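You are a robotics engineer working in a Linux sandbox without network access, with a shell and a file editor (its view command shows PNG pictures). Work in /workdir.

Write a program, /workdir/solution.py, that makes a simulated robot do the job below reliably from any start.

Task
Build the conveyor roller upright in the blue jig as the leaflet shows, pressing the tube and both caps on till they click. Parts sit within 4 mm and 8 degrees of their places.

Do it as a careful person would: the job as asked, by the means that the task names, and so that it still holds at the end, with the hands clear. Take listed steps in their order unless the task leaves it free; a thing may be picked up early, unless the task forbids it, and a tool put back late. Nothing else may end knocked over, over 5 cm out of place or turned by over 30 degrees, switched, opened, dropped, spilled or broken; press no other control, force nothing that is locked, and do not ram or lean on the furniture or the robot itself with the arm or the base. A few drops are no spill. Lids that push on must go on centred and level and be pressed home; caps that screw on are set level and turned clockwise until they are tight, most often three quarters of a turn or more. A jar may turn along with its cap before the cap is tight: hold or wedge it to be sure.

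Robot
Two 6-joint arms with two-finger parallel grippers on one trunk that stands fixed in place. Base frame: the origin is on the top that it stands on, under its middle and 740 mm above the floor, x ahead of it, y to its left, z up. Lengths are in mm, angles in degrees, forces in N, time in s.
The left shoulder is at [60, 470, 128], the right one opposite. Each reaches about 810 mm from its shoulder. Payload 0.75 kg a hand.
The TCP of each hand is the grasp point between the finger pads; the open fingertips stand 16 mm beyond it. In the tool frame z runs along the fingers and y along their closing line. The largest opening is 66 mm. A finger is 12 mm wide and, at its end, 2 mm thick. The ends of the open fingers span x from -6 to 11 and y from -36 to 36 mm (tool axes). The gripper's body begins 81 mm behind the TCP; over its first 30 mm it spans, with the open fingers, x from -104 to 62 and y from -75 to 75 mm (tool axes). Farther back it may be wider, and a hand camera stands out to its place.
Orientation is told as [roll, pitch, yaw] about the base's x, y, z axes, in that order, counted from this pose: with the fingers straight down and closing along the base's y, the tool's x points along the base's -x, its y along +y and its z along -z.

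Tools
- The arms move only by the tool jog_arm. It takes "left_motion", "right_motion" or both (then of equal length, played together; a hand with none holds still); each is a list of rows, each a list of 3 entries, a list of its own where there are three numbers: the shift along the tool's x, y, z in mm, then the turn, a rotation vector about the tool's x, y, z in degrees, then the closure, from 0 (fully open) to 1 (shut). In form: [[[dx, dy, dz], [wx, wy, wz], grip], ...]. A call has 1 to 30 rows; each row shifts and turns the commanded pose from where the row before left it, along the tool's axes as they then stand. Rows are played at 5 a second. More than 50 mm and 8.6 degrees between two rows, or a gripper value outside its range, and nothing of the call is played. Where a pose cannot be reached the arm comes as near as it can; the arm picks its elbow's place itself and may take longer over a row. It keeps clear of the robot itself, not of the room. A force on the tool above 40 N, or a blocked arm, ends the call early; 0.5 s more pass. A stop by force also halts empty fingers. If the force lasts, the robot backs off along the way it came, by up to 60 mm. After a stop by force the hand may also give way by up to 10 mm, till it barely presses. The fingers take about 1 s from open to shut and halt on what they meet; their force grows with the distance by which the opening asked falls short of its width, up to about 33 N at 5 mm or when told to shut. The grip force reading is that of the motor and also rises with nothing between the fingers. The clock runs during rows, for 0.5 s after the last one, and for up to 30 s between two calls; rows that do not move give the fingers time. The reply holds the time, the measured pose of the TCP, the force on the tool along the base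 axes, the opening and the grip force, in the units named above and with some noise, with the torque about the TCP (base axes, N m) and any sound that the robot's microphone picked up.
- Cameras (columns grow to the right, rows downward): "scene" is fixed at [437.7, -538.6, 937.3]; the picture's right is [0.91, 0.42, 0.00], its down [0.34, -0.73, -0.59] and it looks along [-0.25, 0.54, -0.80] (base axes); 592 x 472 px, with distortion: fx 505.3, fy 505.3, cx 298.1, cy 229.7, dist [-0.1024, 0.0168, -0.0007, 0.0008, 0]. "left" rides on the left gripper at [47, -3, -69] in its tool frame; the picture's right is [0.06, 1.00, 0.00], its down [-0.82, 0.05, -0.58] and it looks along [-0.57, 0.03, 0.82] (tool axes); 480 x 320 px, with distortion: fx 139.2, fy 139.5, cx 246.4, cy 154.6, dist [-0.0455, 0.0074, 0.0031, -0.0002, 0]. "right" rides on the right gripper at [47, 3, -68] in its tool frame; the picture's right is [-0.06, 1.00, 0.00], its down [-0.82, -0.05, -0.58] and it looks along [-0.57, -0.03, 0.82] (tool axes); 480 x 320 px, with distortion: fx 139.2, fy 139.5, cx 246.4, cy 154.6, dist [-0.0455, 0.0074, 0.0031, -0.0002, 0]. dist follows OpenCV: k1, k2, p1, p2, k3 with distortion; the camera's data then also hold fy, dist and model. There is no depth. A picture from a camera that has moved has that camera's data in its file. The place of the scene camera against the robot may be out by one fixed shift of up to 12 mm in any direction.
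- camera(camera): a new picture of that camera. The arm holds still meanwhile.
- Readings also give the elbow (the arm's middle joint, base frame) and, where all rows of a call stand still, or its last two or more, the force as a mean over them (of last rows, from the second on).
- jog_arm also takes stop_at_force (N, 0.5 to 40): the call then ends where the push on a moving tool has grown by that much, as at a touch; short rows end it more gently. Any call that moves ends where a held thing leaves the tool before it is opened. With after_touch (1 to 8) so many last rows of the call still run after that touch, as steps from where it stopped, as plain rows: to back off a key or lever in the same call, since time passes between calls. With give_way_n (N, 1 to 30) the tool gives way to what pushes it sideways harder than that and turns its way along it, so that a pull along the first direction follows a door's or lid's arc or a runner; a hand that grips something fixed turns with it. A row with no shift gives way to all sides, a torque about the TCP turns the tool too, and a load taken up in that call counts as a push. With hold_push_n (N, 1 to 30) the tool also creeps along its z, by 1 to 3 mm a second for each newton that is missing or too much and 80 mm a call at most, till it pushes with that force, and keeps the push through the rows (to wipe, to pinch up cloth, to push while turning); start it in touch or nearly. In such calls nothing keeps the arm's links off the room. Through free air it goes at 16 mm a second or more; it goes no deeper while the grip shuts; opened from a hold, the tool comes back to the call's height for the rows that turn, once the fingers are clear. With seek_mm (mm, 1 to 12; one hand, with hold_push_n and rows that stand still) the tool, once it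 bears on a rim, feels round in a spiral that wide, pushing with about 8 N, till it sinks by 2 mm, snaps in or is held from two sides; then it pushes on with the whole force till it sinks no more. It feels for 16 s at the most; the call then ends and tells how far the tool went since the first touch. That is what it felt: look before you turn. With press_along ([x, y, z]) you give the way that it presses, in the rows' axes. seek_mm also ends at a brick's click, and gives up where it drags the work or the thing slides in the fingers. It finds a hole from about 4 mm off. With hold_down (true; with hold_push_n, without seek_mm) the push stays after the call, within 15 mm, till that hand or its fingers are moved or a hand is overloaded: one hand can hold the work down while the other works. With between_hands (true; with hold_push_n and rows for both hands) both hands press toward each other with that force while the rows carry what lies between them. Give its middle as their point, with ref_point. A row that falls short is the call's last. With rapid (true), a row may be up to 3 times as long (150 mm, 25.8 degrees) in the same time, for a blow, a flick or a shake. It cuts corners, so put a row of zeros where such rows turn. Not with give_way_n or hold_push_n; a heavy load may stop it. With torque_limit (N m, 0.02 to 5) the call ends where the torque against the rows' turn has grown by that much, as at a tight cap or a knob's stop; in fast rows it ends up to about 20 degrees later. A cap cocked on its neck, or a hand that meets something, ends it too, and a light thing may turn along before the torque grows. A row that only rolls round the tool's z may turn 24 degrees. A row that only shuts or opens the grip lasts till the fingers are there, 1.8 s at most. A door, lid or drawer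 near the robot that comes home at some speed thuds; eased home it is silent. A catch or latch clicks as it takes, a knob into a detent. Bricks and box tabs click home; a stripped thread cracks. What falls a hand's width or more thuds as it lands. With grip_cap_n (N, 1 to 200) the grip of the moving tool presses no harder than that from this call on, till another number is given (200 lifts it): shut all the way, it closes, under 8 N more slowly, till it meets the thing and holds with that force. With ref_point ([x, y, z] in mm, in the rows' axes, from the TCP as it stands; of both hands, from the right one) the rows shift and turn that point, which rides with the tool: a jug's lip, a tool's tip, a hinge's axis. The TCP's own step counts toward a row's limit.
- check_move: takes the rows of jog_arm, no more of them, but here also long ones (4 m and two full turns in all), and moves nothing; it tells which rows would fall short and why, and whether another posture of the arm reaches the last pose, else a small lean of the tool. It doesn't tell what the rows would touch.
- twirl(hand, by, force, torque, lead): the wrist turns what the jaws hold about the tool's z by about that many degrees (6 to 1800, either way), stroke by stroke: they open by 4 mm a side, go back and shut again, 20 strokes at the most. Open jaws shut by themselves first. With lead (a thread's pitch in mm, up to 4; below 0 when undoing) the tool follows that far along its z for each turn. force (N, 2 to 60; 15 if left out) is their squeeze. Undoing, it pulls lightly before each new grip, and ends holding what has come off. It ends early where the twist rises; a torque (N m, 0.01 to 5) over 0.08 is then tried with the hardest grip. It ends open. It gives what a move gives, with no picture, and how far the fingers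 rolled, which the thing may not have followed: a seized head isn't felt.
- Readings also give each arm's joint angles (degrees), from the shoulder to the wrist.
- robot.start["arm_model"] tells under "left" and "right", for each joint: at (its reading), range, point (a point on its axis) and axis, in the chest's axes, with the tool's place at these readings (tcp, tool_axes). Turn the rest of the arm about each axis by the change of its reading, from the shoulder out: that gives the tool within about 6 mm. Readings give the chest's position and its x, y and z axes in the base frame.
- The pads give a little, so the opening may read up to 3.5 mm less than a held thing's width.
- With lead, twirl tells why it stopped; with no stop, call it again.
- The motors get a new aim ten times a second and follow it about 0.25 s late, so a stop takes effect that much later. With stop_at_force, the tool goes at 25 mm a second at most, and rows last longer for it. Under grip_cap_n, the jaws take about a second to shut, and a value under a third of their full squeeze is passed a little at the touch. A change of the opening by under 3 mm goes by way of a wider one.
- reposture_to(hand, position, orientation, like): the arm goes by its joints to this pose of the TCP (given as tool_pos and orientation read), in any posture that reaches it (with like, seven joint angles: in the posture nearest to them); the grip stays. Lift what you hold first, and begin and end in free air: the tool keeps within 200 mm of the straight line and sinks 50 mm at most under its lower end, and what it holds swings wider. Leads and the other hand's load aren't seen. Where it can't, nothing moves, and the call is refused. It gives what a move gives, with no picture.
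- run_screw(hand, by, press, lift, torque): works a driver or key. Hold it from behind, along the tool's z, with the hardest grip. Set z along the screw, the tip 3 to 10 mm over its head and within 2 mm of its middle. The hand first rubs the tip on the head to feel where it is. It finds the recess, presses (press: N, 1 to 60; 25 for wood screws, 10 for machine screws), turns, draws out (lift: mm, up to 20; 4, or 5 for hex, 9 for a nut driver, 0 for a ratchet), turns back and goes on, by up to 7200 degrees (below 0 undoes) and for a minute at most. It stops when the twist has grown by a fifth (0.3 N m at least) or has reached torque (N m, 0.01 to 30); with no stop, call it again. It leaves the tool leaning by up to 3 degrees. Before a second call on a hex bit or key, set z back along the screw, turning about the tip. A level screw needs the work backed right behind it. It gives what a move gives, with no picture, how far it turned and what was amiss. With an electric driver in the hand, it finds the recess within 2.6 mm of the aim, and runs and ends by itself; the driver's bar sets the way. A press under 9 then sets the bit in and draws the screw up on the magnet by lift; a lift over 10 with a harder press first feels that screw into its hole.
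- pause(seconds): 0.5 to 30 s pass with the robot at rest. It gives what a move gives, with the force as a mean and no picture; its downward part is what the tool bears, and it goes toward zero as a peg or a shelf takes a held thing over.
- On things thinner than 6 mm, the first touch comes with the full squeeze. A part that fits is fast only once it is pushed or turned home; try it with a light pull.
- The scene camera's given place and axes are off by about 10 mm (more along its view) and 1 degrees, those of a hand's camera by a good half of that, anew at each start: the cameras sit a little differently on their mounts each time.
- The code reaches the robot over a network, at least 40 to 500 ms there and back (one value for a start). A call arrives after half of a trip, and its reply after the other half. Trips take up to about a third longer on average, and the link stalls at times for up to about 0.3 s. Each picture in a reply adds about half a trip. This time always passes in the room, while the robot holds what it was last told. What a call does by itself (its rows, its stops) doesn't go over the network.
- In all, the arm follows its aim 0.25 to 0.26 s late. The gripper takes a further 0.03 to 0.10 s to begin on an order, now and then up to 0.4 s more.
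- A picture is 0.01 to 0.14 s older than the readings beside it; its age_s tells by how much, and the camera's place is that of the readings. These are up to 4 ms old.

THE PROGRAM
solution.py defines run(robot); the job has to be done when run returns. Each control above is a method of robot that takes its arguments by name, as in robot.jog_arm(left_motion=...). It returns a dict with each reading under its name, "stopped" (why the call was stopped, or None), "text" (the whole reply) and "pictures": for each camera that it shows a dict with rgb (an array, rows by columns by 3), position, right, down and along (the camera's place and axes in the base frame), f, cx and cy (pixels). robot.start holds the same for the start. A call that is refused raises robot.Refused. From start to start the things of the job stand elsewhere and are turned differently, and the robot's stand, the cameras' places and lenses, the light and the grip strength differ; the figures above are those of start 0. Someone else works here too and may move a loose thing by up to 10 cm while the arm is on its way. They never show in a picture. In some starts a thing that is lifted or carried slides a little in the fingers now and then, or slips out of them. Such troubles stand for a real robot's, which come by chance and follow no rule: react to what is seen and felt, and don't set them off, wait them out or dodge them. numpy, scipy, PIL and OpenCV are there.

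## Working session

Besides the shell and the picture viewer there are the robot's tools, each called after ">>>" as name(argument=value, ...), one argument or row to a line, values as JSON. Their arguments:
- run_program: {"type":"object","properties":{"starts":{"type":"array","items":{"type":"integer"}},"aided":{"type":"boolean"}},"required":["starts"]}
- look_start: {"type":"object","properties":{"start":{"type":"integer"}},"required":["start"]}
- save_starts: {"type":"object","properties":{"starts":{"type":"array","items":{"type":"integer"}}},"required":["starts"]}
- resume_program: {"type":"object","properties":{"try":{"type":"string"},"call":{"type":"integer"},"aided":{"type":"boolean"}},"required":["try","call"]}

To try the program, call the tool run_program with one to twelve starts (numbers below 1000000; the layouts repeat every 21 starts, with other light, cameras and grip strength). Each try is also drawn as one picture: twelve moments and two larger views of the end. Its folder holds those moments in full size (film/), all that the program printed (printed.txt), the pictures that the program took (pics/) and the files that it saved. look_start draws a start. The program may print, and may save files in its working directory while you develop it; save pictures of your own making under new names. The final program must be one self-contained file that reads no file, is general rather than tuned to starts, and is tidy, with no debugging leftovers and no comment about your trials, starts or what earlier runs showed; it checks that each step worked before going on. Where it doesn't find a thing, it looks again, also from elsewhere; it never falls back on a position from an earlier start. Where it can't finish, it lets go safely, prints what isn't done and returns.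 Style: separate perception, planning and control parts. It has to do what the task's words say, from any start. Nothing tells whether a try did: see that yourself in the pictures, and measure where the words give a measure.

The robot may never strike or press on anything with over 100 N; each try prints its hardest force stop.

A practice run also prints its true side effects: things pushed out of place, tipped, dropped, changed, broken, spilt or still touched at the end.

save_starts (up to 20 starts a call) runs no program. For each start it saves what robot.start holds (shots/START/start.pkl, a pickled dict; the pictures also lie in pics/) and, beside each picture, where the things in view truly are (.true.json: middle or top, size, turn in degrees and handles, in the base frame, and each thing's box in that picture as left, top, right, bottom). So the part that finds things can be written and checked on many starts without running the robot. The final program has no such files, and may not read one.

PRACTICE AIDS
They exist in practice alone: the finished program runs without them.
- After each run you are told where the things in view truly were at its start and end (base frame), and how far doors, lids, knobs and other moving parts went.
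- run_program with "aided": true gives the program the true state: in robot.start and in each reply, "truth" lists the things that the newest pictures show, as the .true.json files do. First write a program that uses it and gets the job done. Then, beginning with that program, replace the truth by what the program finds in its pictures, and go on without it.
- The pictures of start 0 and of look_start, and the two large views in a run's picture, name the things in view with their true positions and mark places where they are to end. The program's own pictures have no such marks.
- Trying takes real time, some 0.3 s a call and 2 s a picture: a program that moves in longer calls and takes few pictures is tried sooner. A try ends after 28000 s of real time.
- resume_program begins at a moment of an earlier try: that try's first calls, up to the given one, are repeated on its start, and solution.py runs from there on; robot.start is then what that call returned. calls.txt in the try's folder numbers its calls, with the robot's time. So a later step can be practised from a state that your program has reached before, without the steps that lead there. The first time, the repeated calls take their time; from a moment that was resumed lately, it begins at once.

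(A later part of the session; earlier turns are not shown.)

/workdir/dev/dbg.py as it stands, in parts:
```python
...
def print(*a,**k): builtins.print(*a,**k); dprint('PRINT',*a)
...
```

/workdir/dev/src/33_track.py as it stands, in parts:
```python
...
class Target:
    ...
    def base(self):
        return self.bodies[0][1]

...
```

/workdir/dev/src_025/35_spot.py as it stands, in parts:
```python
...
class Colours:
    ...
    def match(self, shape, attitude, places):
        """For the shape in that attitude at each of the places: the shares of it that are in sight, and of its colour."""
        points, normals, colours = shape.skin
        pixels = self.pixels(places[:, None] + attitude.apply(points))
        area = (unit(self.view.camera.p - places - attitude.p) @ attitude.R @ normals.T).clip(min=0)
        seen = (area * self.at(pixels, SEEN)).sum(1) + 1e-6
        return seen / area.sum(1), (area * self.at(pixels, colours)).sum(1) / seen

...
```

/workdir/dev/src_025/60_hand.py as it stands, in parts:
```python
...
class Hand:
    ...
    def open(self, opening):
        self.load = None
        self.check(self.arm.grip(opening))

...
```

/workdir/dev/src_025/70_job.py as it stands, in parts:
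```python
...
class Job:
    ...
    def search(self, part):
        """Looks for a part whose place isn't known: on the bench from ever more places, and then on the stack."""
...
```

View /tmp/m.png

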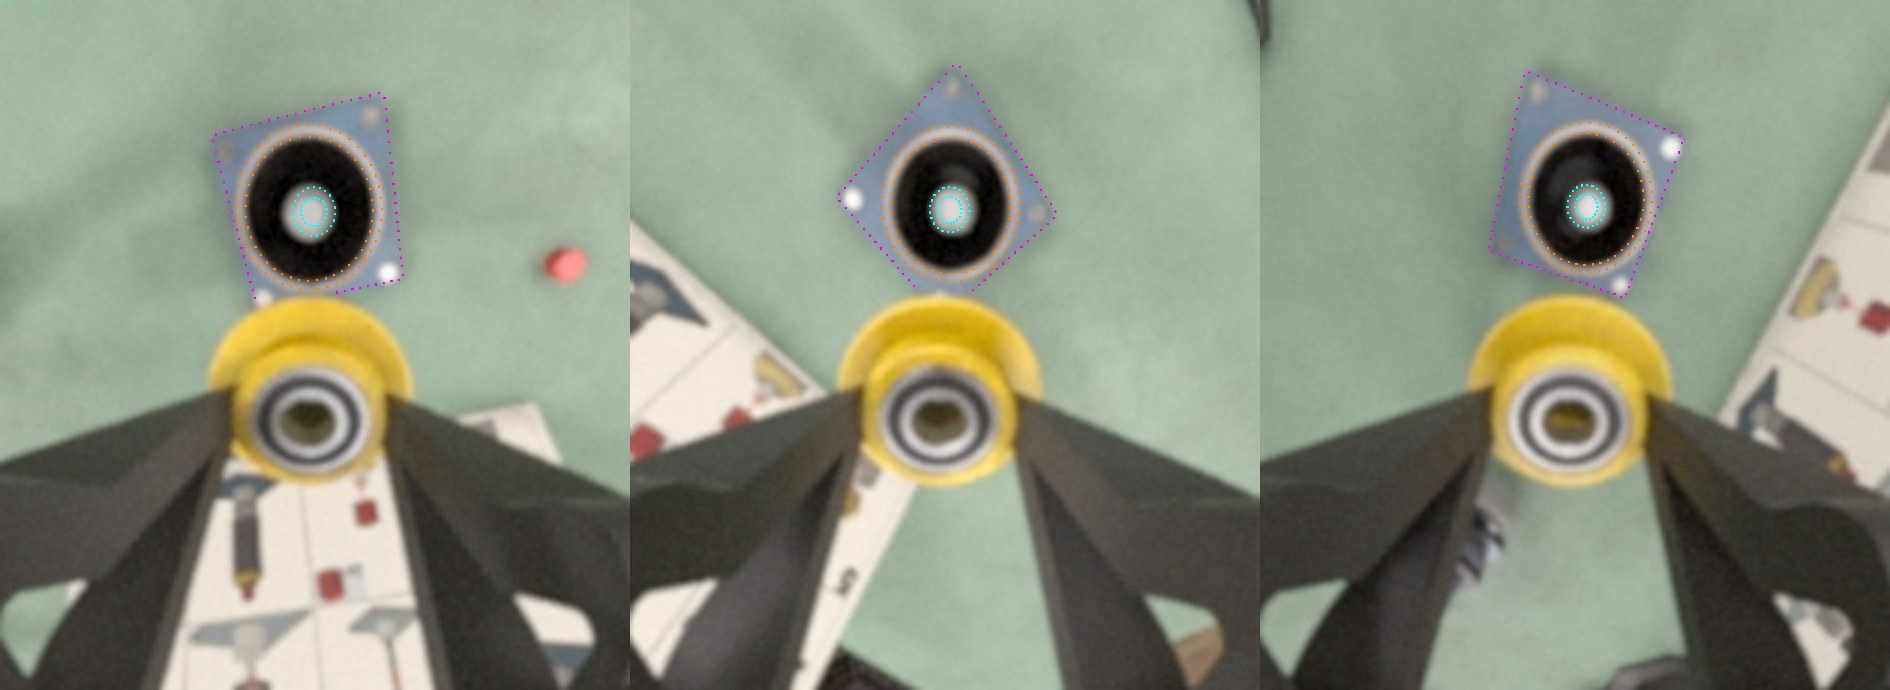

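```bash
cd /workdir/runs/028_start44; a=$(grep -n 'deliver tube' debug.txt | head -1| cut -d: -f1); b=$(grep -n 'fetch yellow' debug.txt | head -1| cut -d: -f1); sed -n "$a,${b}p" debug.txt | cut -c1-215 | grep -v "^      follow"
```

```text
== deliver tube left real 431 truth ([150.0, -48.0, 89.0], 1)
  pic40 load True (array([-0. ,  0. , -0.1,  0. , -0.1, -0. ]), 69, 135) (array([ 0.9, -0.4,  0.5, -0.5, -1.9,  0. ]), 40, 132) [40, -1] H [ 9.7 -0.1 89.2] slant 5.0 truth ([252.0, 172.0, 289.0], 1)
  pic40 target True d [ 0.3  1.8 -5.1] yaw -2.8 dskew [-0.1  0.7 -0.1] own [-0.2 -0.1  0.  -0.1  0.1  0. ] sup [69 50 65] [ 76  55 144] skew [-0.3  0.5  2.9] base [236.4 207.3  -7.9]
  pic40 target True d [ 0.6  2.2 -6.3] yaw -2.9 dskew [-0.2  0.7 -0.1] own [-0.1 -0.1  0.  -0.   0.1  0. ] sup [72 50 65] [ 76  55 144] skew [-0.3  0.5  2.9] base [236.4 207.3  -7.9]
 - peep ([252.0, 172.0, 289.0], 1)
      peep t283.5 c189 p [256.1 172.6 309.5] err [0.  0.5 0.7] [-0.   0.   0.1] F [ 5.1 -7.6  2.6] w 49.7 foot [255.5 174.5 219.8]
  pic41 load True (array([ 0. , -0. , -0.1, -0. , -0. ,  0. ]), 72, 135) (array([ 0.7, -0.3,  0.6, -0.5, -1.6,  0. ]), 40, 132) [44, 0] H [ 9.8 -0.1 89.1] slant 4.9 truth ([254.0, 172.0, 270.0], 1)
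  pic41 target True d [ 0.6 -0.5 -0.6] yaw -0.1 dskew [-0. -0.  0.] own [-0.  -0.1  0.  -0.   0.   0. ] sup [72 53 64] [ 75  56 138] skew [-0.3  0.5  2.9] base [237.  206.8  -8.5]
  pic41 target True d [ 0.6 -0.5 -1.3] yaw -0.4 dskew [-0.  -0.1 -0. ] own [-0. -0.  0. -0.  0.  0.] sup [72 53 64] [ 76  56 139] skew [-0.3  0.5  2.9] base [237.  206.8  -8.5]
 - enter ([254.0, 172.0, 270.0], 1)
      enter t286.0 c191 p [235.7 205.4 307.5] err [-1.3  0.   1.3] [-0.3 -0.3  0. ] F [ 3.8 -7.3  1.7] w 49.7 foot [235.6 207.  217.8]
  pic42 load True (array([-0. ,  0. ,  0.1, -0. ,  0. ,  0. ]), 71, 135) (array([ 1.1, -0.4,  0.4, -0.5, -1.9,  0. ]), 43, 132) [43, 3] H [ 9.7 -0.1 89.2] slant 4.9 truth ([234.0, 205.0, 269.0], 1)
  pic42 target True d [ 0.5 -0.5 -0.3] yaw -0.1 dskew [-0.1  0.1  0. ] own [-0. -0.  0.  0.  0.  0.] sup [83  0 62] [ 60   0 154] skew [-0.4  0.5  2.9] base [237.5 206.3  -8.8]
      lower t287.6 c193 p [237.8 204.4 301.5] err [ 0.4 -0.6 -2.6] [-0.   0.3 -0. ] F [ 0.  -0.3 -1.9] w 49.7 foot [236.7 206.4 211.8]
      lower t288.4 c194 p [237.5 204.5 300.7] err [ 0.1 -0.5 -0. ] [ 0.  -0.2 -0.3] F [ 4.7 -6.3  2.2] w 49.7 foot [237.3 206.5 211. ]
      lower t289.3 c195 p [237.2 205.2 298.9] err [-0.2  0.2  1.6] [-0.  -0.1  0.1] F [ 4.9 -6.   2.4] w 49.7 foot [236.9 207.2 209.2]
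      lower t290.2 c196 p [237.1 204.3 294. ] err [-0.3 -0.7  0.1] [-0.1  0.2 -0.1] F [ 1.4 -4.3  0.9] w 49.7 foot [236.3 206.1 204.3]
      lower t291.0 c197 p [237.7 205.6 290.7] err [0.3 0.6 0. ] [ 0.2  0.  -0.1] F [ 4.9 -6.2  1.3] w 49.7 foot [237.1 207.9 201. ]
      lower t291.9 c198 p [237.2 205.1 288.2] err [-0.2  0.1  0.9] [ 0.2  0.  -0.2] F [ 4.5 -5.5  2. ] w 49.7 foot [236.6 207.4 198.5]
      lower t292.8 c199 p [237.2 205.1 285. ] err [-0.2  0.1  1. ] [0.2 0.1 0. ] F [ 4.2 -7.3  2.3] w 49.7 foot [236.5 207.4 195.3]
      lower t293.6 c200 p [237.3 204.9 280.4] err [-0.1 -0.1 -0.2] [0.2 0.1 0.1] F [ 4.  -6.9  1.1] w 49.7 foot [236.6 207.2 190.7]
      lower t294.5 c201 p [237.5 205.2 277.7] err [0.1 0.2 0.4] [ 0.1 -0.   0.1] F [ 4.2 -6.2  2.1] w 49.7 foot [237.  207.4 188. ]
      lower t295.4 c202 p [236.9 205.4 274. ] err [-0.5  0.4  0.1] [0.1 0.  0.1] F [ 3.9 -7.9  1.5] w 49.7 foot [236.3 207.5 184.3]
 - enter ([235.0, 205.0, 236.0], 1)
      lower t296.2 c203 p [238.3 205.1 265.3] err [0.1 0.7 0.5] [0.1 0.  0.2] F [ 1.  -2.8  0.1] w 49.7 foot [237.6 207.2 175.6]
      lower t297.1 c204 p [238.3 204.7 256.3] err [0.1 0.3 0.7] [ 0.1  0.2 -0. ] F [ 3.4 -6.1  0.7] w 49.7 foot [237.4 206.9 166.6]
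      lower t297.9 c205 p [237.7 204.8 247. ] err [-0.5  0.4  0.6] [-0.  -0.  -0.1] F [ 4.1 -5.7  1.1] w 49.7 foot [237.1 206.8 157.3]
      lower t298.8 c206 p [237.8 205.2 236.5] err [-0.4  0.8 -0.7] [-0.  -0.  -0.1] F [ 1.5 -2.1  0.5] w 49.7 foot [237.2 207.2 146.8]
      lower t299.7 c207 p [237.4 204.8 227.4] err [-0.8  0.4 -0.6] [ 0.  -0.1 -0.1] F [ 1.4 -1.1  0.2] w 49.7 foot [237.  206.9 137.7]
      lower t300.5 c208 p [238.1 204.4 218.1] err [-0.1 -0.  -0.7] [0.2 0.1 0. ] F [-0.1 -1.6  0.3] w 49.7 foot [237.4 206.7 128.4]
      lower t301.4 c209 p [238.  204.2 209.6] err [-0.2 -0.2  0. ] [-0. -0.  0.] F [ 2.4 -2.8 -0.6] w 49.7 foot [237.4 206.2 119.9]
      lower t302.3 c210 p [238.8 203.5 200.4] err [ 0.6 -0.9  0. ] [-0.2 -0.1  0. ] F [-0.1 -0.2  0.3] w 49.7 foot [238.4 205.2 110.7]
      lower t303.1 c211 p [238.3 204.1 191.4] err [ 0.1 -0.3  0.2] [-0.  -0.1  0. ] F [ 0.4 -0.7  1.2] w 49.7 foot [238.  206.1 101.7]
      lower t304.0 c212 p [238.5 204.7 181.7] err [ 0.3  0.3 -0.3] [-0.1  0.1 -0. ] F [-0.3 -0.5 -0.2] w 49.7 foot [237.8 206.6  92. ]
  pic43 load True (array([ 0.3, -0.2, -1.3, -0.2, -0.3,  0. ]), 66, 136) (array([ 0.4, -0.2, -1.3, -0.1, -0.3,  0. ]), 68, 136) [36, 38, -4] H [ 9.6 -0.  87.9] slant 4.6 truth ([237.0, 205.0, 143.0], 1)
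  pic43 target True d [ 1.6 -1.2  1.4] yaw -0.1 dskew [-0.5 -0.1  0.1] own [-0.1 -0.1 -0.  -0.1 -0.1  0. ] sup [80 36 58] [67 50 53] skew [-0.9  0.4  3.1] base [239.1 205.1  -7.4]
      lower t306.0 c214 p [239.9 203.8 177.2] err [-0.2  0.8 -1.2] [ 0.3 -0.  -0.1] F [-3.7  5.8 -5.5] w 49.7 foot [238.9 206.6  88.8]
      lower t306.9 c215 p [241.  202.4 177.6] err [ 0.9 -0.6  2.5] [-0.1 -0.1  0.1] F [ 1.1 -2.3 -0.4] w 49.7 foot [240.1 204.6  89.2]
      settle t307.7 c216 p [240.5 202.8 175.2] err [ 0.4 -0.2  1.1] [-0.2  0.   0. ] F [ 2.7 -2.5 -0.3] w 49.7 foot [239.5 204.9  86.8]
      lower t308.6 c217 p [239.  203.  170.4] err [-1.1  0.  -1.8] [ 0.1 -0.  -0. ] F [ 0.4  0.5 -1.5] w 49.7 foot [238.  205.5  82. ]
      lower t309.4 c218 p [240.2 202.2 168.9] err [ 0.1 -0.8 -0.2] [-0.   0.2 -0.1] F [ 0.6 -0.6  0.6] w 49.7 foot [238.9 204.5  80.5]
      lower t310.3 c219 p [239.4 203.1 165.8] err [-0.7  0.1 -0.3] [ 0.1  0.2 -0.1] F [ 2.6 -4.2 -0.5] w 49.7 foot [238.1 205.6  77.4]
      lower t311.2 c220 p [239.3 202.9 163.3] err [-0.8 -0.1  0.2] [ 0.1  0.1 -0. ] F [ 0.6 -1.5  4.5] w 49.7 foot [238.2 205.3  74.9]
   !! jog_arm call 221 t 312.0 stopped None heard snap
      lower t312.0 c221 p [240.2 202.2 162.5] err [ 0.1 -0.8  2.4] [-0.5 -0.1  0.1] F [-0.1 -1.2 13.5] w 49.7 foot [239.3 203.8  74. ]
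 - push_home ([238.0, 202.0, 124.0], 1)
 - let_go ([238.0, 202.0, 124.0], 1)
      relax t312.9 c222 p [240.1 202.  162.6] err [-0.1 -0.2  0.1] [0. 0. 0.] F [ 0.6 -0.4 -2.1] w 49.7 foot [239.2 203.6  74.1]
   grip 66.0 -> 65.5 0.1
      rise t316.0 c224 p [240.2 202.3 246.9] err [0.1 0.3 3.9] [-0.5 -0.3  0.1] F [-2.3  2.6 -5.1] w 65.5
== inspect tube left real 489 truth ([237.0, 202.0, 124.0], 0)
  pic44 target True d [-1.1  1.9 -1.3] yaw 0.1 dskew [ 0.3  0.3 -0.2] own [-0.1 -0.1  0.  -0.1 -0.1 -0.   0.3 -0.   6.5] sup [73 28 88 62] [ 60  57  42 124] skew [-0.7  0.7  2.8] base [237.9 207.   -8.7]
  pic44 target True d [ 0.9 -2.1  3.3] yaw -0.2 dskew [ 0.3 -0.7 -0. ] own [ 0.1  0.   0.   0.1  0.  -0.  -0.8 -0.5  1.7] sup [73 50 54 65] [ 64  59  11 120] skew [-0.7  0.7  2.8] base [237.9 207.   -8.7]
PRINT The tube isn't at its seat; taking it further down.
 - grasp None
      grasp t320.5 c227 p [238.  204.5 198.5] err [-1.   0.1 -1. ] [-0.1 -0.1 -0.1] F [1.  0.3 2.2] w 65.5
  pic45 target True d [ 0.2 -1.5 -0.7] yaw 0.0 dskew [ 0.1 -0.2 -0.1] own [-0.1 -0.  -0.  -0.  -0.   0.  -0.1 -0.   0.5] sup [64 33 60 70] [ 67  59  46 128] skew [-0.5  0.5  2.8] base [238.1 205.5  -9.4]
  pic45 target True d [-0.2 -1.5  1.3] yaw -0.0 dskew [ 0.2 -0.1  0. ] own [-0.  -0.1  0.  -0.  -0.  -0.   0.   0.1 -1.3] sup [65 22 67 68] [ 67  59  46 125] skew [-0.5  0.5  2.8] base [238.1 205.5  -9.4]
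      lower t322.6 c229 p [239.6 202.6 191.5] err [ 0.5 -0.4  1.8] [-0.2 -0.  -0. ] F [ 1.  -1.3  4.1] w 65.5
      lower t323.5 c230 p [238.8 203.2 181.6] err [-0.3  0.2  0.7] [-0.2 -0.  -0. ] F [ 0.1 -0.6  3.1] w 65.5
      lower t324.4 c231 p [238.5 202.9 172.2] err [-0.6 -0.1  0.1] [-0.  -0.3 -0.1] F [ 0.4 -0.4  4. ] w 65.5
      lower t325.2 c232 p [238.2 202.8 163.2] err [-0.9 -0.2 -0.1] [ 0.3  0.2 -0.1] F [-0.9 -1.2  4.7] w 65.5
  pic46 target True d [ 0.  -0.7  0. ] yaw -0.0 dskew [ 0.  -0.1 -0.1] own [-0.1 -0.  -0.  -0.  -0.   0.  -0.1 -0.   0.1] sup [62 11 57 74] [ 66  54  47 127] skew [-0.5  0.4  2.7] base [238.1 204.8  -9.4]
  pic46 target True d [-0.2 -0.6  7.4] yaw -0.0 dskew [ 0.1 -0.1  0. ] own [-0.  -0.   0.  -0.  -0.  -0.  -0.   0.1 -0.1] sup [66 37 68 45] [ 68  54  47 129] skew [-0.5  0.4  2.7] base [238.1 204.8  -9.4]
      relax t327.5 c234 p [238.6 203.4 162.1] err [ 0.4  0.6 -1.1] [ 0.   0.1 -0. ] F [ 1.1 -0.7 -0.3] w 65.5
   grip 0 -> 49.7 32.9
 - enter ([237.0, 202.0, 124.0], 0)
      lower t329.9 c236 p [238.4 203.9 179.8] err [-0.2 -0.4 -0.3] [-0.  -0.1 -0. ] F [-0.6 -0.5 -7.8] w 49.7 foot [237.9 204.8  91.4]
  pic47 load True (array([ 0.1,  0.2, -0.2,  0.3, -0.1, -0. ]), 70, 136) (array([-0.6,  0.5, -5.4,  0.5,  0.1, -0.1]), 42, 137) [41, -5] H [ 9.1  0.3 87.8] slant 5.1 truth ([237.0, 203.0, 142.0], 0)
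  pic47 target True d [-0.1 -0.1  0.3] yaw 0.0 dskew [-0.  -0.   0.1] own [ 0. -0. -0.  0. -0. -0.] sup [75 19 28] [66 51 60] skew [-0.5  0.4  2.7] base [238.  204.7  -9. ]
      lower t331.3 c238 p [238.1 203.3 175.6] err [-0.1 -0.7 -0.9] [ 0.2  0.1 -0.1] F [ 1.  -1.2 -0.7] w 49.7 foot [237.6 204.7  87.4]
      lower t332.2 c239 p [238.2 204.2 172.7] err [-0.   0.2 -0.5] [-0.   0.2  0.2] F [ 3.8 -7.9 -1.9] w 49.7 foot [237.5 205.3  84.5]
      lower t333.1 c240 p [237.7 204.4 168.6] err [-0.5  0.4 -1.2] [-0.1  0.1  0.2] F [ 0.8 -0.4 -0.9] w 49.7 foot [237.2 205.4  80.4]
      lower t334.0 c241 p [237.9 203.7 166.3] err [-0.3 -0.3 -0.6] [0.2 0.  0.1] F [-0.5 -1.  -0.4] w 49.7 foot [237.5 205.2  78.1]
      lower t334.9 c242 p [237.9 204.3 162.9] err [-0.3  0.3 -1.1] [0.  0.3 0.2] F [ 1.7 -3.  -0.8] w 49.7 foot [237.1 205.5  74.7]
      lower t335.7 c243 p [238.2 203.1 162.2] err [-0.  -0.9  1.1] [-0.3 -0.2  0.2] F [ 3.2 -3.3  7.7] w 49.7 foot [238.1 203.8  74. ]
      lower t336.6 c244 p [238.5 202.7 162. ] err [ 0.3 -1.3  3.8] [-0.4 -0.3  0.2] F [-0.7 -1.7 16.7] w 49.7 foot [238.6 203.2  73.8]
 - feel_in ([237.0, 202.0, 124.0], 0)
      relax t337.5 c245 p [238.6 202.8 162.1] err [0.1 0.1 0.1] [-0.1 -0.1  0. ] F [ 0.   0.2 -4.4] w 49.7 foot [238.7 203.1  73.9]
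   !!extra jog_arm {'the left tool went since the first touch': [-1.5, -5.0, -1.7]}
 - push_home ([237.0, 197.0, 125.0], 3)
      press c248 p [238.  196.7 160.5] F [0.3 0.4 9.8] w 49.7
      press c249 p [238.1 196.5 160.5] F [ 0.8 -0.2 13.6] w 49.7
      press c250 p [238.5 196.1 160.5] F [ 0.5  0.7 17. ] w 49.7
      press c251 p [238.7 196.  160.6] F [ 1.   0.4 18.4] w 49.7
      press c252 p [238.8 196.3 160.5] F [ 1.   0.1 20.4] w 49.7
      press c253 p [238.9 196.4 160.4] F [ 2.1  0.3 22.6] w 49.7
      press c254 p [238.9 196.5 160.3] F [ 1.8 -0.4 23.3] w 49.7
      press c255 p [238.7 196.4 158.6] F [ 2.9  0.4 23.7] w 49.9
      press c256 p [238.7 196.5 158.1] F [ 2.  -0.3 24.4] w 49.7
      press c257 p [238.7 196.6 157.3] F [ 1.8  0.4 25. ] w 49.7
      press c258 p [238.1 196.4 155.9] F [ 3.   1.1 24.3] w 49.7
      press c259 p [238.3 196.4 155.1] F [ 2.   1.3 24.8] w 49.7
      press c260 p [238.3 196.6 154.1] F [ 3.5  0.1 24.7] w 49.7
      press c261 p [238.  197.3 151.9] F [ 2.8  0.1 25. ] w 49.7
      press c262 p [238.1 197.3 151.5] F [ 2.   1.6 25.4] w 49.7
 - let_go ([236.0, 198.0, 125.0], 2)
      relax t369.6 c263 p [238.3 197.3 151.4] err [ 0.2  0.  -0.1] [-0.1  0.1 -0. ] F [ 2.5 -2.   1. ] w 49.7 foot [243.  194.2  63.3]
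   grip 66.0 -> 65.5 0.1
      rise t373.0 c265 p [238.5 197.5 247.2] err [0.3 0.2 4.2] [-0.6 -0.4  0.3] F [-2.   2.8 -5.8] w 65.5
== inspect tube left real 554 truth ([237.0, 201.0, 124.0], 0)
  pic48 target True d [-0.5 -0.1  0.1] yaw 0.1 dskew [ 0.3 -0.1 -0.1] own [-0.  -0.1 -0.  -0.  -0.  -0.   0.1  0.2  6.3] sup [75 28 76 69] [ 65  57  46 127] skew [-0.2  0.3  2.7] base [237.5 204.6  -9. ]
  pic48 target True d [ 3.4 -3.3  4.2] yaw 0.1 dskew [-0.1 -1.2 -0. ] own [ 0.1  0.1  0.   0.1  0.1  0.  -0.7 -0.8  2.1] sup [73 59 50 73] [ 69  59  20 122] skew [-0.2  0.3  2.7] base [237.5 204.6  -9. ]
PRINT The tube isn't at its seat; taking it further down.
 - grasp None
      grasp t377.4 c268 p [238.1 204.3 202. ] err [-0.5  1.   2.5] [-0.3 -0.2  0. ] F [ 1.4 -3.3  2.7] w 65.5
  pic49 target True d [ 0.5 -1.2 -0.6] yaw -0.0 dskew [-0.1 -0.1  0.1] own [-0.  -0.  -0.  -0.  -0.   0.  -0.1 -0.1  0.6] sup [62 35 60 69] [ 70  59  51 126] skew [-0.2  0.1  2.8] base [238.  203.4  -9.6]
  pic49 target True d [ 1.9 -1.7  3. ] yaw -0.2 dskew [-0.4 -0.5  0. ] own [ 0.   0.   0.   0.   0.   0.   0.  -0.  -0.1] sup [73 35 70 44] [ 71  59  51 127] skew [-0.2  0.1  2.8] base [238.  203.4  -9.6]
      lower t379.7 c270 p [238.8 202.7 193.7] err [-0.2  0.4  1.3] [-0.1 -0.1 -0.1] F [ 0.7 -0.7  3.7] w 65.5
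      lower t380.6 c271 p [238.9 202.3 182.1] err [-0.1  0.  -0.7] [-0.1 -0.1 -0.1] F [-0.5 -0.2  3.9] w 65.5
      lower t381.4 c272 p [238.9 202.5 173.6] err [-0.1  0.2  0.5] [0.1 0.  0.1] F [-0.4 -0.7  3.7] w 65.5
      lower t382.3 c273 p [239.2 201.7 164.1] err [ 0.2 -0.6  0.6] [-0.2  0.1  0.1] F [ 1.6 -0.9  3.3] w 65.5
  pic50 target True d [ 0.1 -0.3 -0. ] yaw -0.0 dskew [-0.  -0.1  0. ] own [-0.  -0.  -0.  -0.  -0.   0.  -0.  -0.1 -0. ] sup [68 14 55 70] [ 70  56  52 131] skew [-0.3  0.1  2.8] base [238.1 203.1  -9.6]
  pic50 target True d [0.3 0.  6.8] yaw 0.2 dskew [-0.4 -0.1 -0. ] own [ 0.  -0.   0.1  0.  -0.  -0.   0.1  0.  -0.5] sup [66 37 68 40] [ 71  56  51 133] skew [-0.3  0.1  2.8] base [238.1 203.1  -9.6]
      relax t384.6 c275 p [239.1 202.7 162.1] err [-0.1  1.  -2. ] [ 0.1 -0.  -0.1] F [-0.5 -0.4 -1.5] w 65.5
   grip 0 -> 49.7 32.7
 - enter ([238.0, 202.0, 124.0], 1)
      lower t386.9 c277 p [239.6 202.5 179.2] err [ 1.3 -0.2 -1. ] [ 0.3  0.2 -0. ] F [ 0.5  0.5 -8.3] w 49.7 foot [238.8 203.8  90.4]
  pic51 load True (array([-0.1,  0.3, -0.3,  0.5,  0. , -0.1]), 64, 140) (array([-0.1,  0.3, -0.4,  0.5,  0. , -0.1]), 64, 140) [34, 34, -6] H [16.3 -0.5 86.9] slant 10.0 truth ([238.0, 202.0, 142.0], 1)
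  pic51 target False d [-0.1 -0.2  0.3] yaw 0.0 dskew [-0.1 -0.1  0. ] own [ 0. -0. -0.  0. -0.  0.] sup [71 18 27] [71 49 70] skew [-0.3  0.1  2.8] base [238.1 203.1  -9.6]
      lower t388.8 c279 p [237.7 203.5 176.1] err [-0.2  0.9  0.1] [-0.1 -0.  -0.1] F [ 4.5 -6.3 -0.8] w 49.7 foot [237.6 204.3  87.7]
      lower t389.6 c280 p [237.6 202.9 171.1] err [-0.3  0.3 -1.7] [0.1 0.2 0.3] F [ 0.9 -0.6 -1.6] w 49.7 foot [237.1 204.   82.7]
      lower t390.5 c281 p [237.9 202.5 167.4] err [-0.  -0.1 -0.4] [0.3 0.2 0.1] F [ 0.1 -0.7  0.2] w 49.7 foot [237.4 204.   79. ]
      lower t391.4 c282 p [238.  202.8 164.7] err [0.1 0.2 0.3] [ 0.3  0.1 -0.1] F [ 4.4 -6.  -2.3] w 49.7 foot [237.7 204.2  76.3]
      lower t392.2 c283 p [237.9 202.4 162.2] err [-0.  -0.2  1.1] [-0.  -0.1 -0.1] F [ 3.1 -3.2  5.4] w 49.7 foot [238.  203.3  73.8]
      lower t393.1 c284 p [239.  200.8 162.4] err [ 1.1 -1.8  4.6] [-0.6 -0.4 -0. ] F [-0.3 -1.  14.8] w 49.7 foot [239.4 200.9  74. ]
 - feel_in ([238.0, 200.0, 124.0], 1)
      relax t394.0 c285 p [239.  200.7 162.5] err [ 0.  -0.1  0.1] [-0.1 -0.1  0.1] F [-1.6  1.8 -5.9] w 49.7 foot [239.5 200.6  74.1]
   !!extra jog_arm {'the left tool went since the first touch': [3.6, 0.1, -1.2]}
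      rise t413.6 c288 p [243.1 200.2 186. ] err [-0.2  0.7 -0.8] [0.4 0.1 0. ] F [ 0.9 -0.2 -8.3] w 49.7 foot [243.6 198.6  97.6]
 - enter ([241.0, 200.0, 150.0], 2)
      lower t414.4 c289 p [238.1 202.2 179.2] err [ 0.2 -0.4 -0.6] [-0.  -0.1  0.1] F [ 0.9 -0.6 -1.5] w 49.7 foot [238.1 203.1  90.8]
  pic52 load True (array([ 0. ,  0. , -1.6,  0.2,  0.2, -0. ]), 63, 142) (array([-0.1,  0.2, -0.3,  0.4,  1. , -0.1]), 62, 142) [33, 32, 1] H [16.6 -0.7 85.3] slant 10.3 truth ([237.0, 202.0, 142.0], 0)
  pic52 target True d [ 0.4 -0.1  0.6] yaw 0.0 dskew [-0.  -0.1  0. ] own [ 0.  0. -0.  0.  0.  0.] sup [80 26 31] [70 50 61] skew [-0.3  0.   2.8] base [238.4 203.   -9. ]
      lower t416.2 c291 p [238.1 202.  174.5] err [-0.4 -0.1 -1.1] [0.3 0.3 0.1] F [ 0.2  0.4 -0.8] w 49.7 foot [237.4 203.7  87.6]
      lower t417.0 c292 p [238.4 202.3 171.7] err [-0.1  0.2 -0.3] [-0.   0.   0.2] F [ 5.  -6.1 -2.4] w 49.7 foot [238.1 203.5  84.8]
      lower t417.9 c293 p [238.4 201.6 168.6] err [-0.1 -0.5 -0.1] [-0.   0.  -0.1] F [-0.6 -0.7  0.5] w 49.7 foot [238.1 202.8  81.7]
      lower t418.8 c294 p [238.5 201.8 167.1] err [ 0.  -0.3  1.3] [ 0.  -0.  -0.1] F [ 0.8 -0.9 -0.3] w 49.7 foot [238.3 203.1  80.2]
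      lower t419.6 c295 p [238.6 201.9 162.3] err [ 0.1 -0.2 -0.5] [0.1 0.  0. ] F [-0.6 -1.2 -0.5] w 49.7 foot [238.3 203.3  75.4]
      lower t420.5 c296 p [239.  201.4 160.7] err [ 0.5 -0.7  0.8] [-0.2 -0.1 -0. ] F [ 1.8 -2.6  2.6] w 49.7 foot [238.9 202.3  73.8]
      lower t421.5 c297 p [239.7 199.9 160.9] err [ 1.2 -2.2  4. ] [-0.7 -0.5 -0.1] F [ 0.6  0.3 14.2] w 49.7 foot [240.3 200.   74. ]
 - feel_in ([238.0, 200.0, 124.0], 1)
      relax t422.3 c298 p [239.8 199.9 160.9] err [0.1 0.  0. ] [0. 0. 0.] F [ 1.1 -1.6  0.1] w 49.7 foot [240.4 200.   74. ]
   !!extra jog_arm {'the left tool went since the first touch': [0.9, 6.1, -1.7]}
 - push_home ([240.0, 203.0, 125.0], 2)
      press c301 p [241.3 204.3 159.6] F [-0.7 -1.1  9.3] w 49.4
      press c302 p [242.1 203.5 159.4] F [ 0.  -1.8 11.9] w 49.4
      press c303 p [241.9 203.2 159.3] F [ 0.3 -2.7 15.2] w 49.4
      press c304 p [241.3 202.4 158.9] F [-1.6 -4.4 17.5] w 49.4
      press c305 p [241.  202.5 158.8] F [-0.8 -3.5 18.9] w 49.2
      press c306 p [240.6 203.  158.7] F [-1.1 -4.2 19.6] w 49.2
      press c307 p [240.6 202.8 158.4] F [-2.1 -4.5 21.4] w 49.2
      press c308 p [241.  202.5 157.7] F [-1.4 -5.  22. ] w 49.2
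      press c309 p [240.8 202.9 157.2] F [-0.7 -6.2 22. ] w 49.2
      press c310 p [241.  203.3 155.6] F [-1.8 -6.7 22.9] w 49.2
      press c311 p [241.1 203.5 154.9] F [-2.4 -7.1 22. ] w 49.2
      press c312 p [241.2 203.1 154.5] F [-0.9 -7.5 25.6] w 49.0
 - let_go ([239.0, 202.0, 124.0], 1)
      relax t451.9 c313 p [240.9 203.2 154.7] err [-0.3  0.1  0.2] [-0.1 -0.1 -0.1] F [-0.5  1.2 -5.9] w 49.0 foot [242.7 196.3  68.1]
   grip 66.0 -> 66.0 0.0
      rise t455.0 c315 p [240.2 204.8 245.7] err [-0.8  1.4  2.7] [-0.3 -0.3 -0.2] F [-2.2  2.5 -3.5] w 66.0
== inspect tube left real 695 truth ([237.0, 202.0, 124.0], 0)
  pic53 target True d [ 0.5  0.3 -0.4] yaw 0.1 dskew [ 0.1  0.  -0. ] own [ 0.  -0.   0.   0.  -0.   0.  -0.2  0.2  3. ] sup [58 27 64 62] [ 70  59  48 129] skew [-0.2  0.   2.8] base [238.9 203.3  -9.3]
  pic53 target True d [ 1.9 -0.1  8.1] yaw -0.1 dskew [-0.1 -0.4  0. ] own [ 0.   0.   0.   0.   0.  -0.  -0.4 -0.3 -1.8] sup [60 59 48 68] [ 71  61  25 104] skew [-0.2  0.   2.8] base [238.9 203.3  -9.3]
== fetch yellow cap left real 698 truth ([69.0, 237.0, 14.0], 0)
```

```bash
cd /workdir/dev; cat > t28.py <<'EOF'
import re,sys,glob,numpy as np
SEAT={'spindle':12,'pulley':42,'tube':74,'yellow cap':160,'red cap':191}
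rows={}
def arr(s): return np.array(s.split(),float)
for run in sys.argv[1:]:
  for f in sorted(glob.glob(f'/workdir/runs/{run}*/debug.txt')):
    part=None; base=None; out=[]; tf=None
    for l in open(f):
        m=re.match(r'== (\w+) (.*) (left|right) real',l)
        if m: step,part=m.group(1),m.group(2)
        m=re.search(r'target True.*base \[([^\]]*)\]',l)
        if m: base=arr(m.group(1))
        m=re.search(r'load True.*truth \(\[([^\]]*)\]',l)
        if m: tr=arr(m.group(1).replace(',',' '))
        m=re.search(r'(peep|enter) t.*foot \[([^\]]*)\]',l)
        if m: ft=arr(m.group(2))
        m=re.search(r'^ - enter \(\[([^\]]*)\]',l)
        if m and step=='deliver' and tf is None:
            H={'spindle':195,'pulley':46,'tube':100,'yellow cap':27.7,'red cap':20}[part]
            tf=ft[2]-(arr(m.group(1).replace(',',' '))[2]-H/2)
            out.append(f'{part[:3]} true {tf:5.1f} vis {base[2]:5.1f}'); rows.setdefault(part,[]).append((tf,base[2]))
        if l.startswith('== fetch'): tf=None
    print(f.split('/')[-2],' | '.join(out))
for p,r in rows.items():
    r=np.array(r); print(p,'true mean %.1f sd %.1f'%(r[:,0].mean(),r[:,0].std()),'vis-true mean %.1f sd %.1f'%((r[:,1]-r[:,0]).mean(),(r[:,1]-r[:,0]).std()))
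EOF
python t28.py 028 021 013
```

```text
028_start40 spi true   1.3 vis  -2.9 | pul true  -0.8 vis  -4.0 | tub true  -0.1 vis  -7.2 | yel true  -2.8 vis  -5.3 | red true  -0.4 vis   1.9
028_start41 spi true  -3.3 vis  -6.5 | pul true  -3.8 vis  -9.5 | tub true  -3.3 vis -11.5 | yel true  -4.3 vis  -6.4 | red true  -5.6 vis  -3.5
028_start42 spi true   0.5 vis   0.4 | pul true   1.1 vis  -3.7 | tub true   2.5 vis  -1.3 | yel true   2.7 vis   1.8 | red true  -1.3 vis   2.0
028_start43 spi true  -1.0 vis   1.8 | pul true  -1.5 vis   4.7 | tub true  -1.7 vis   1.7 | yel true   0.0 vis  -5.1 | red true  -7.7 vis   2.1
028_start44 spi true   0.6 vis   0.6 | pul true  -0.6 vis  -2.8 | tub true  -0.2 vis  -8.5 | yel true  -0.7 vis  -4.5 | red true  -3.0 vis   1.1
028_start45 spi true   1.7 vis  -2.0 | pul true   0.2 vis  -1.9 | tub true  -0.4 vis  -1.8 | yel true   1.2 vis  -1.7 | red true  -1.3 vis   1.7
028_start46 spi true   1.4 vis  -2.3 | pul true   0.2 vis  -3.1 | tub true   1.1 vis  -3.8 | yel true   0.4 vis  -1.5 | red true  -1.8 vis   2.6
028_start47 spi true  -0.1 vis  -2.1 | pul true  -0.9 vis  -2.4 | tub true  -0.8 vis  -5.2 | yel true  -2.3 vis  -3.2 | red true  -3.3 vis  -0.8
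028_start48 spi true   2.6 vis  -2.8 | pul true   2.3 vis  -3.1 | tub true   1.9 vis  -4.3 | yel true   2.8 vis  -0.5 | red true   0.0 vis   3.7
028_start49 spi true   2.3 vis  -3.2 | pul true   0.1 vis  -6.2 | tub true   0.0 vis  -6.5 | yel true   0.3 vis  -2.9 | red true  -1.3 vis   0.6
028_start50 spi true   1.1 vis  -1.8 | pul true  -2.8 vis  -3.5 | tub true   0.4 vis  -2.8 | yel true   0.2 vis   0.2 | red true  -3.3 vis   0.3
028_start51 spi true   2.6 vis  -4.5 | pul true   2.4 vis  -6.5 | tub true   2.4 vis  -5.4 | yel true   1.4 vis  -0.0 | red true   1.4 vis   2.0
021_start11 spi true   0.2 vis  -0.7 | pul true   3.5 vis  -0.3 | tub true   2.6 vis   0.3 | yel true   1.0 vis  -0.6 | red true   0.4 vis   3.3
021_start12 spi true   2.3 vis  -1.7
021_start2 spi true   1.4 vis  -1.1 | pul true   1.9 vis  -3.9 | tub true   0.3 vis  -5.4 | yel true   0.9 vis  -2.1 | red true  -0.4 vis   1.1
021_start6 spi true   2.8 vis  -1.2 | pul true   1.4 vis  -3.8 | tub true   1.7 vis  -4.9 | yel true   2.2 vis  -2.5 | red true  -1.4 vis   2.3
021_start7 spi true  -0.1 vis  -0.8 | pul true  -0.7 vis  -4.5 | tub true   0.2 vis  -6.7 | yel true   0.9 vis  -2.9 | red true  -2.5 vis   1.5
021_start8 spi true   0.7 vis  -2.7 | pul true  -3.0 vis  -4.2 | tub true   0.0 vis  -1.5 | yel true   2.3 vis   0.9 | red true  -3.4 vis  -0.4
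013_start10 spi true 165.8 vis  -1.3 | pul true -159.8 vis  -1.4 | tub true   9.2 vis  -4.2 | yel true  -2.1 vis  -1.5 | red true  -5.6 vis   1.1
013_start11 spi true 166.0 vis  -2.2
013_start12 spi true   3.9 vis  -2.2 | pul true -165.1 vis  -1.3 | tub true   4.5 vis  -4.6 | yel true  -2.8 vis  -1.0 | red true  -2.2 vis   2.0
013_start14 spi true 180.5 vis  -4.8 | pul true -168.1 vis   1.8 | tub true   7.6 vis   0.8 | yel true  10.8 vis   1.0 | red true  -1.6 vis  -0.1
013_start2 spi true 168.1 vis  -4.0 | pul true -167.5 vis  -4.7 | tub true  -2.2 vis  -5.3 | yel true  -2.6 vis  -1.9 | red true  -4.9 vis   1.2
013_start3 spi true 170.7 vis  -2.4 | pul true -161.7 vis  -1.4 | tub true   7.7 vis  -1.4 | yel true  -1.0 vis  -1.5 | red true  -4.4 vis   2.0
013_start4 spi true 170.5 vis  -1.4 | pul true -165.8 vis  -2.4 | tub true   4.0 vis  -3.5 | yel true   0.5 vis  -0.6 | red true  -4.1 vis   2.1
013_start5 spi true 170.8 vis  -4.1 | pul true -170.9 vis  -3.2 | tub true   1.0 vis  -5.8 | yel true  -3.7 vis  -1.5 | red true  -9.1 vis  -0.2
013_start6 spi true 165.8 vis  -2.1 | pul true -169.6 vis  -3.4 | tub true   1.4 vis  -4.8 | yel true  -3.2 vis  -1.1 | red true  -8.2 vis   2.4
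013_start7 spi true 186.8 vis  -2.5
013_start8 spi true   9.3 vis  -2.8 | pul true -169.7 vis  -2.5 | tub true   2.4 vis  -2.3 | yel true  -0.2 vis   0.7 | red true  -5.6 vis  -0.4
013_start9 spi true 164.7 vis  -2.8 | pul true -162.5 vis  -2.8 | tub true   4.3 vis  -4.5 | yel true  -5.7 vis  -0.4 | red true  -5.8 vis   1.9
spindle true mean 58.0 sd 80.0 vis-true mean -60.2 sd 80.4
pulley true mean -61.5 sd 80.2 vis-true mean 58.6 sd 80.9
tube true mean 1.7 sd 2.9 vis-true mean -5.8 sd 3.2
yellow cap true mean -0.1 sd 3.1 vis-true mean -1.5 sd 2.8
red cap true mean -3.2 sd 2.6 vis-true mean 4.4 sd 2.5
```

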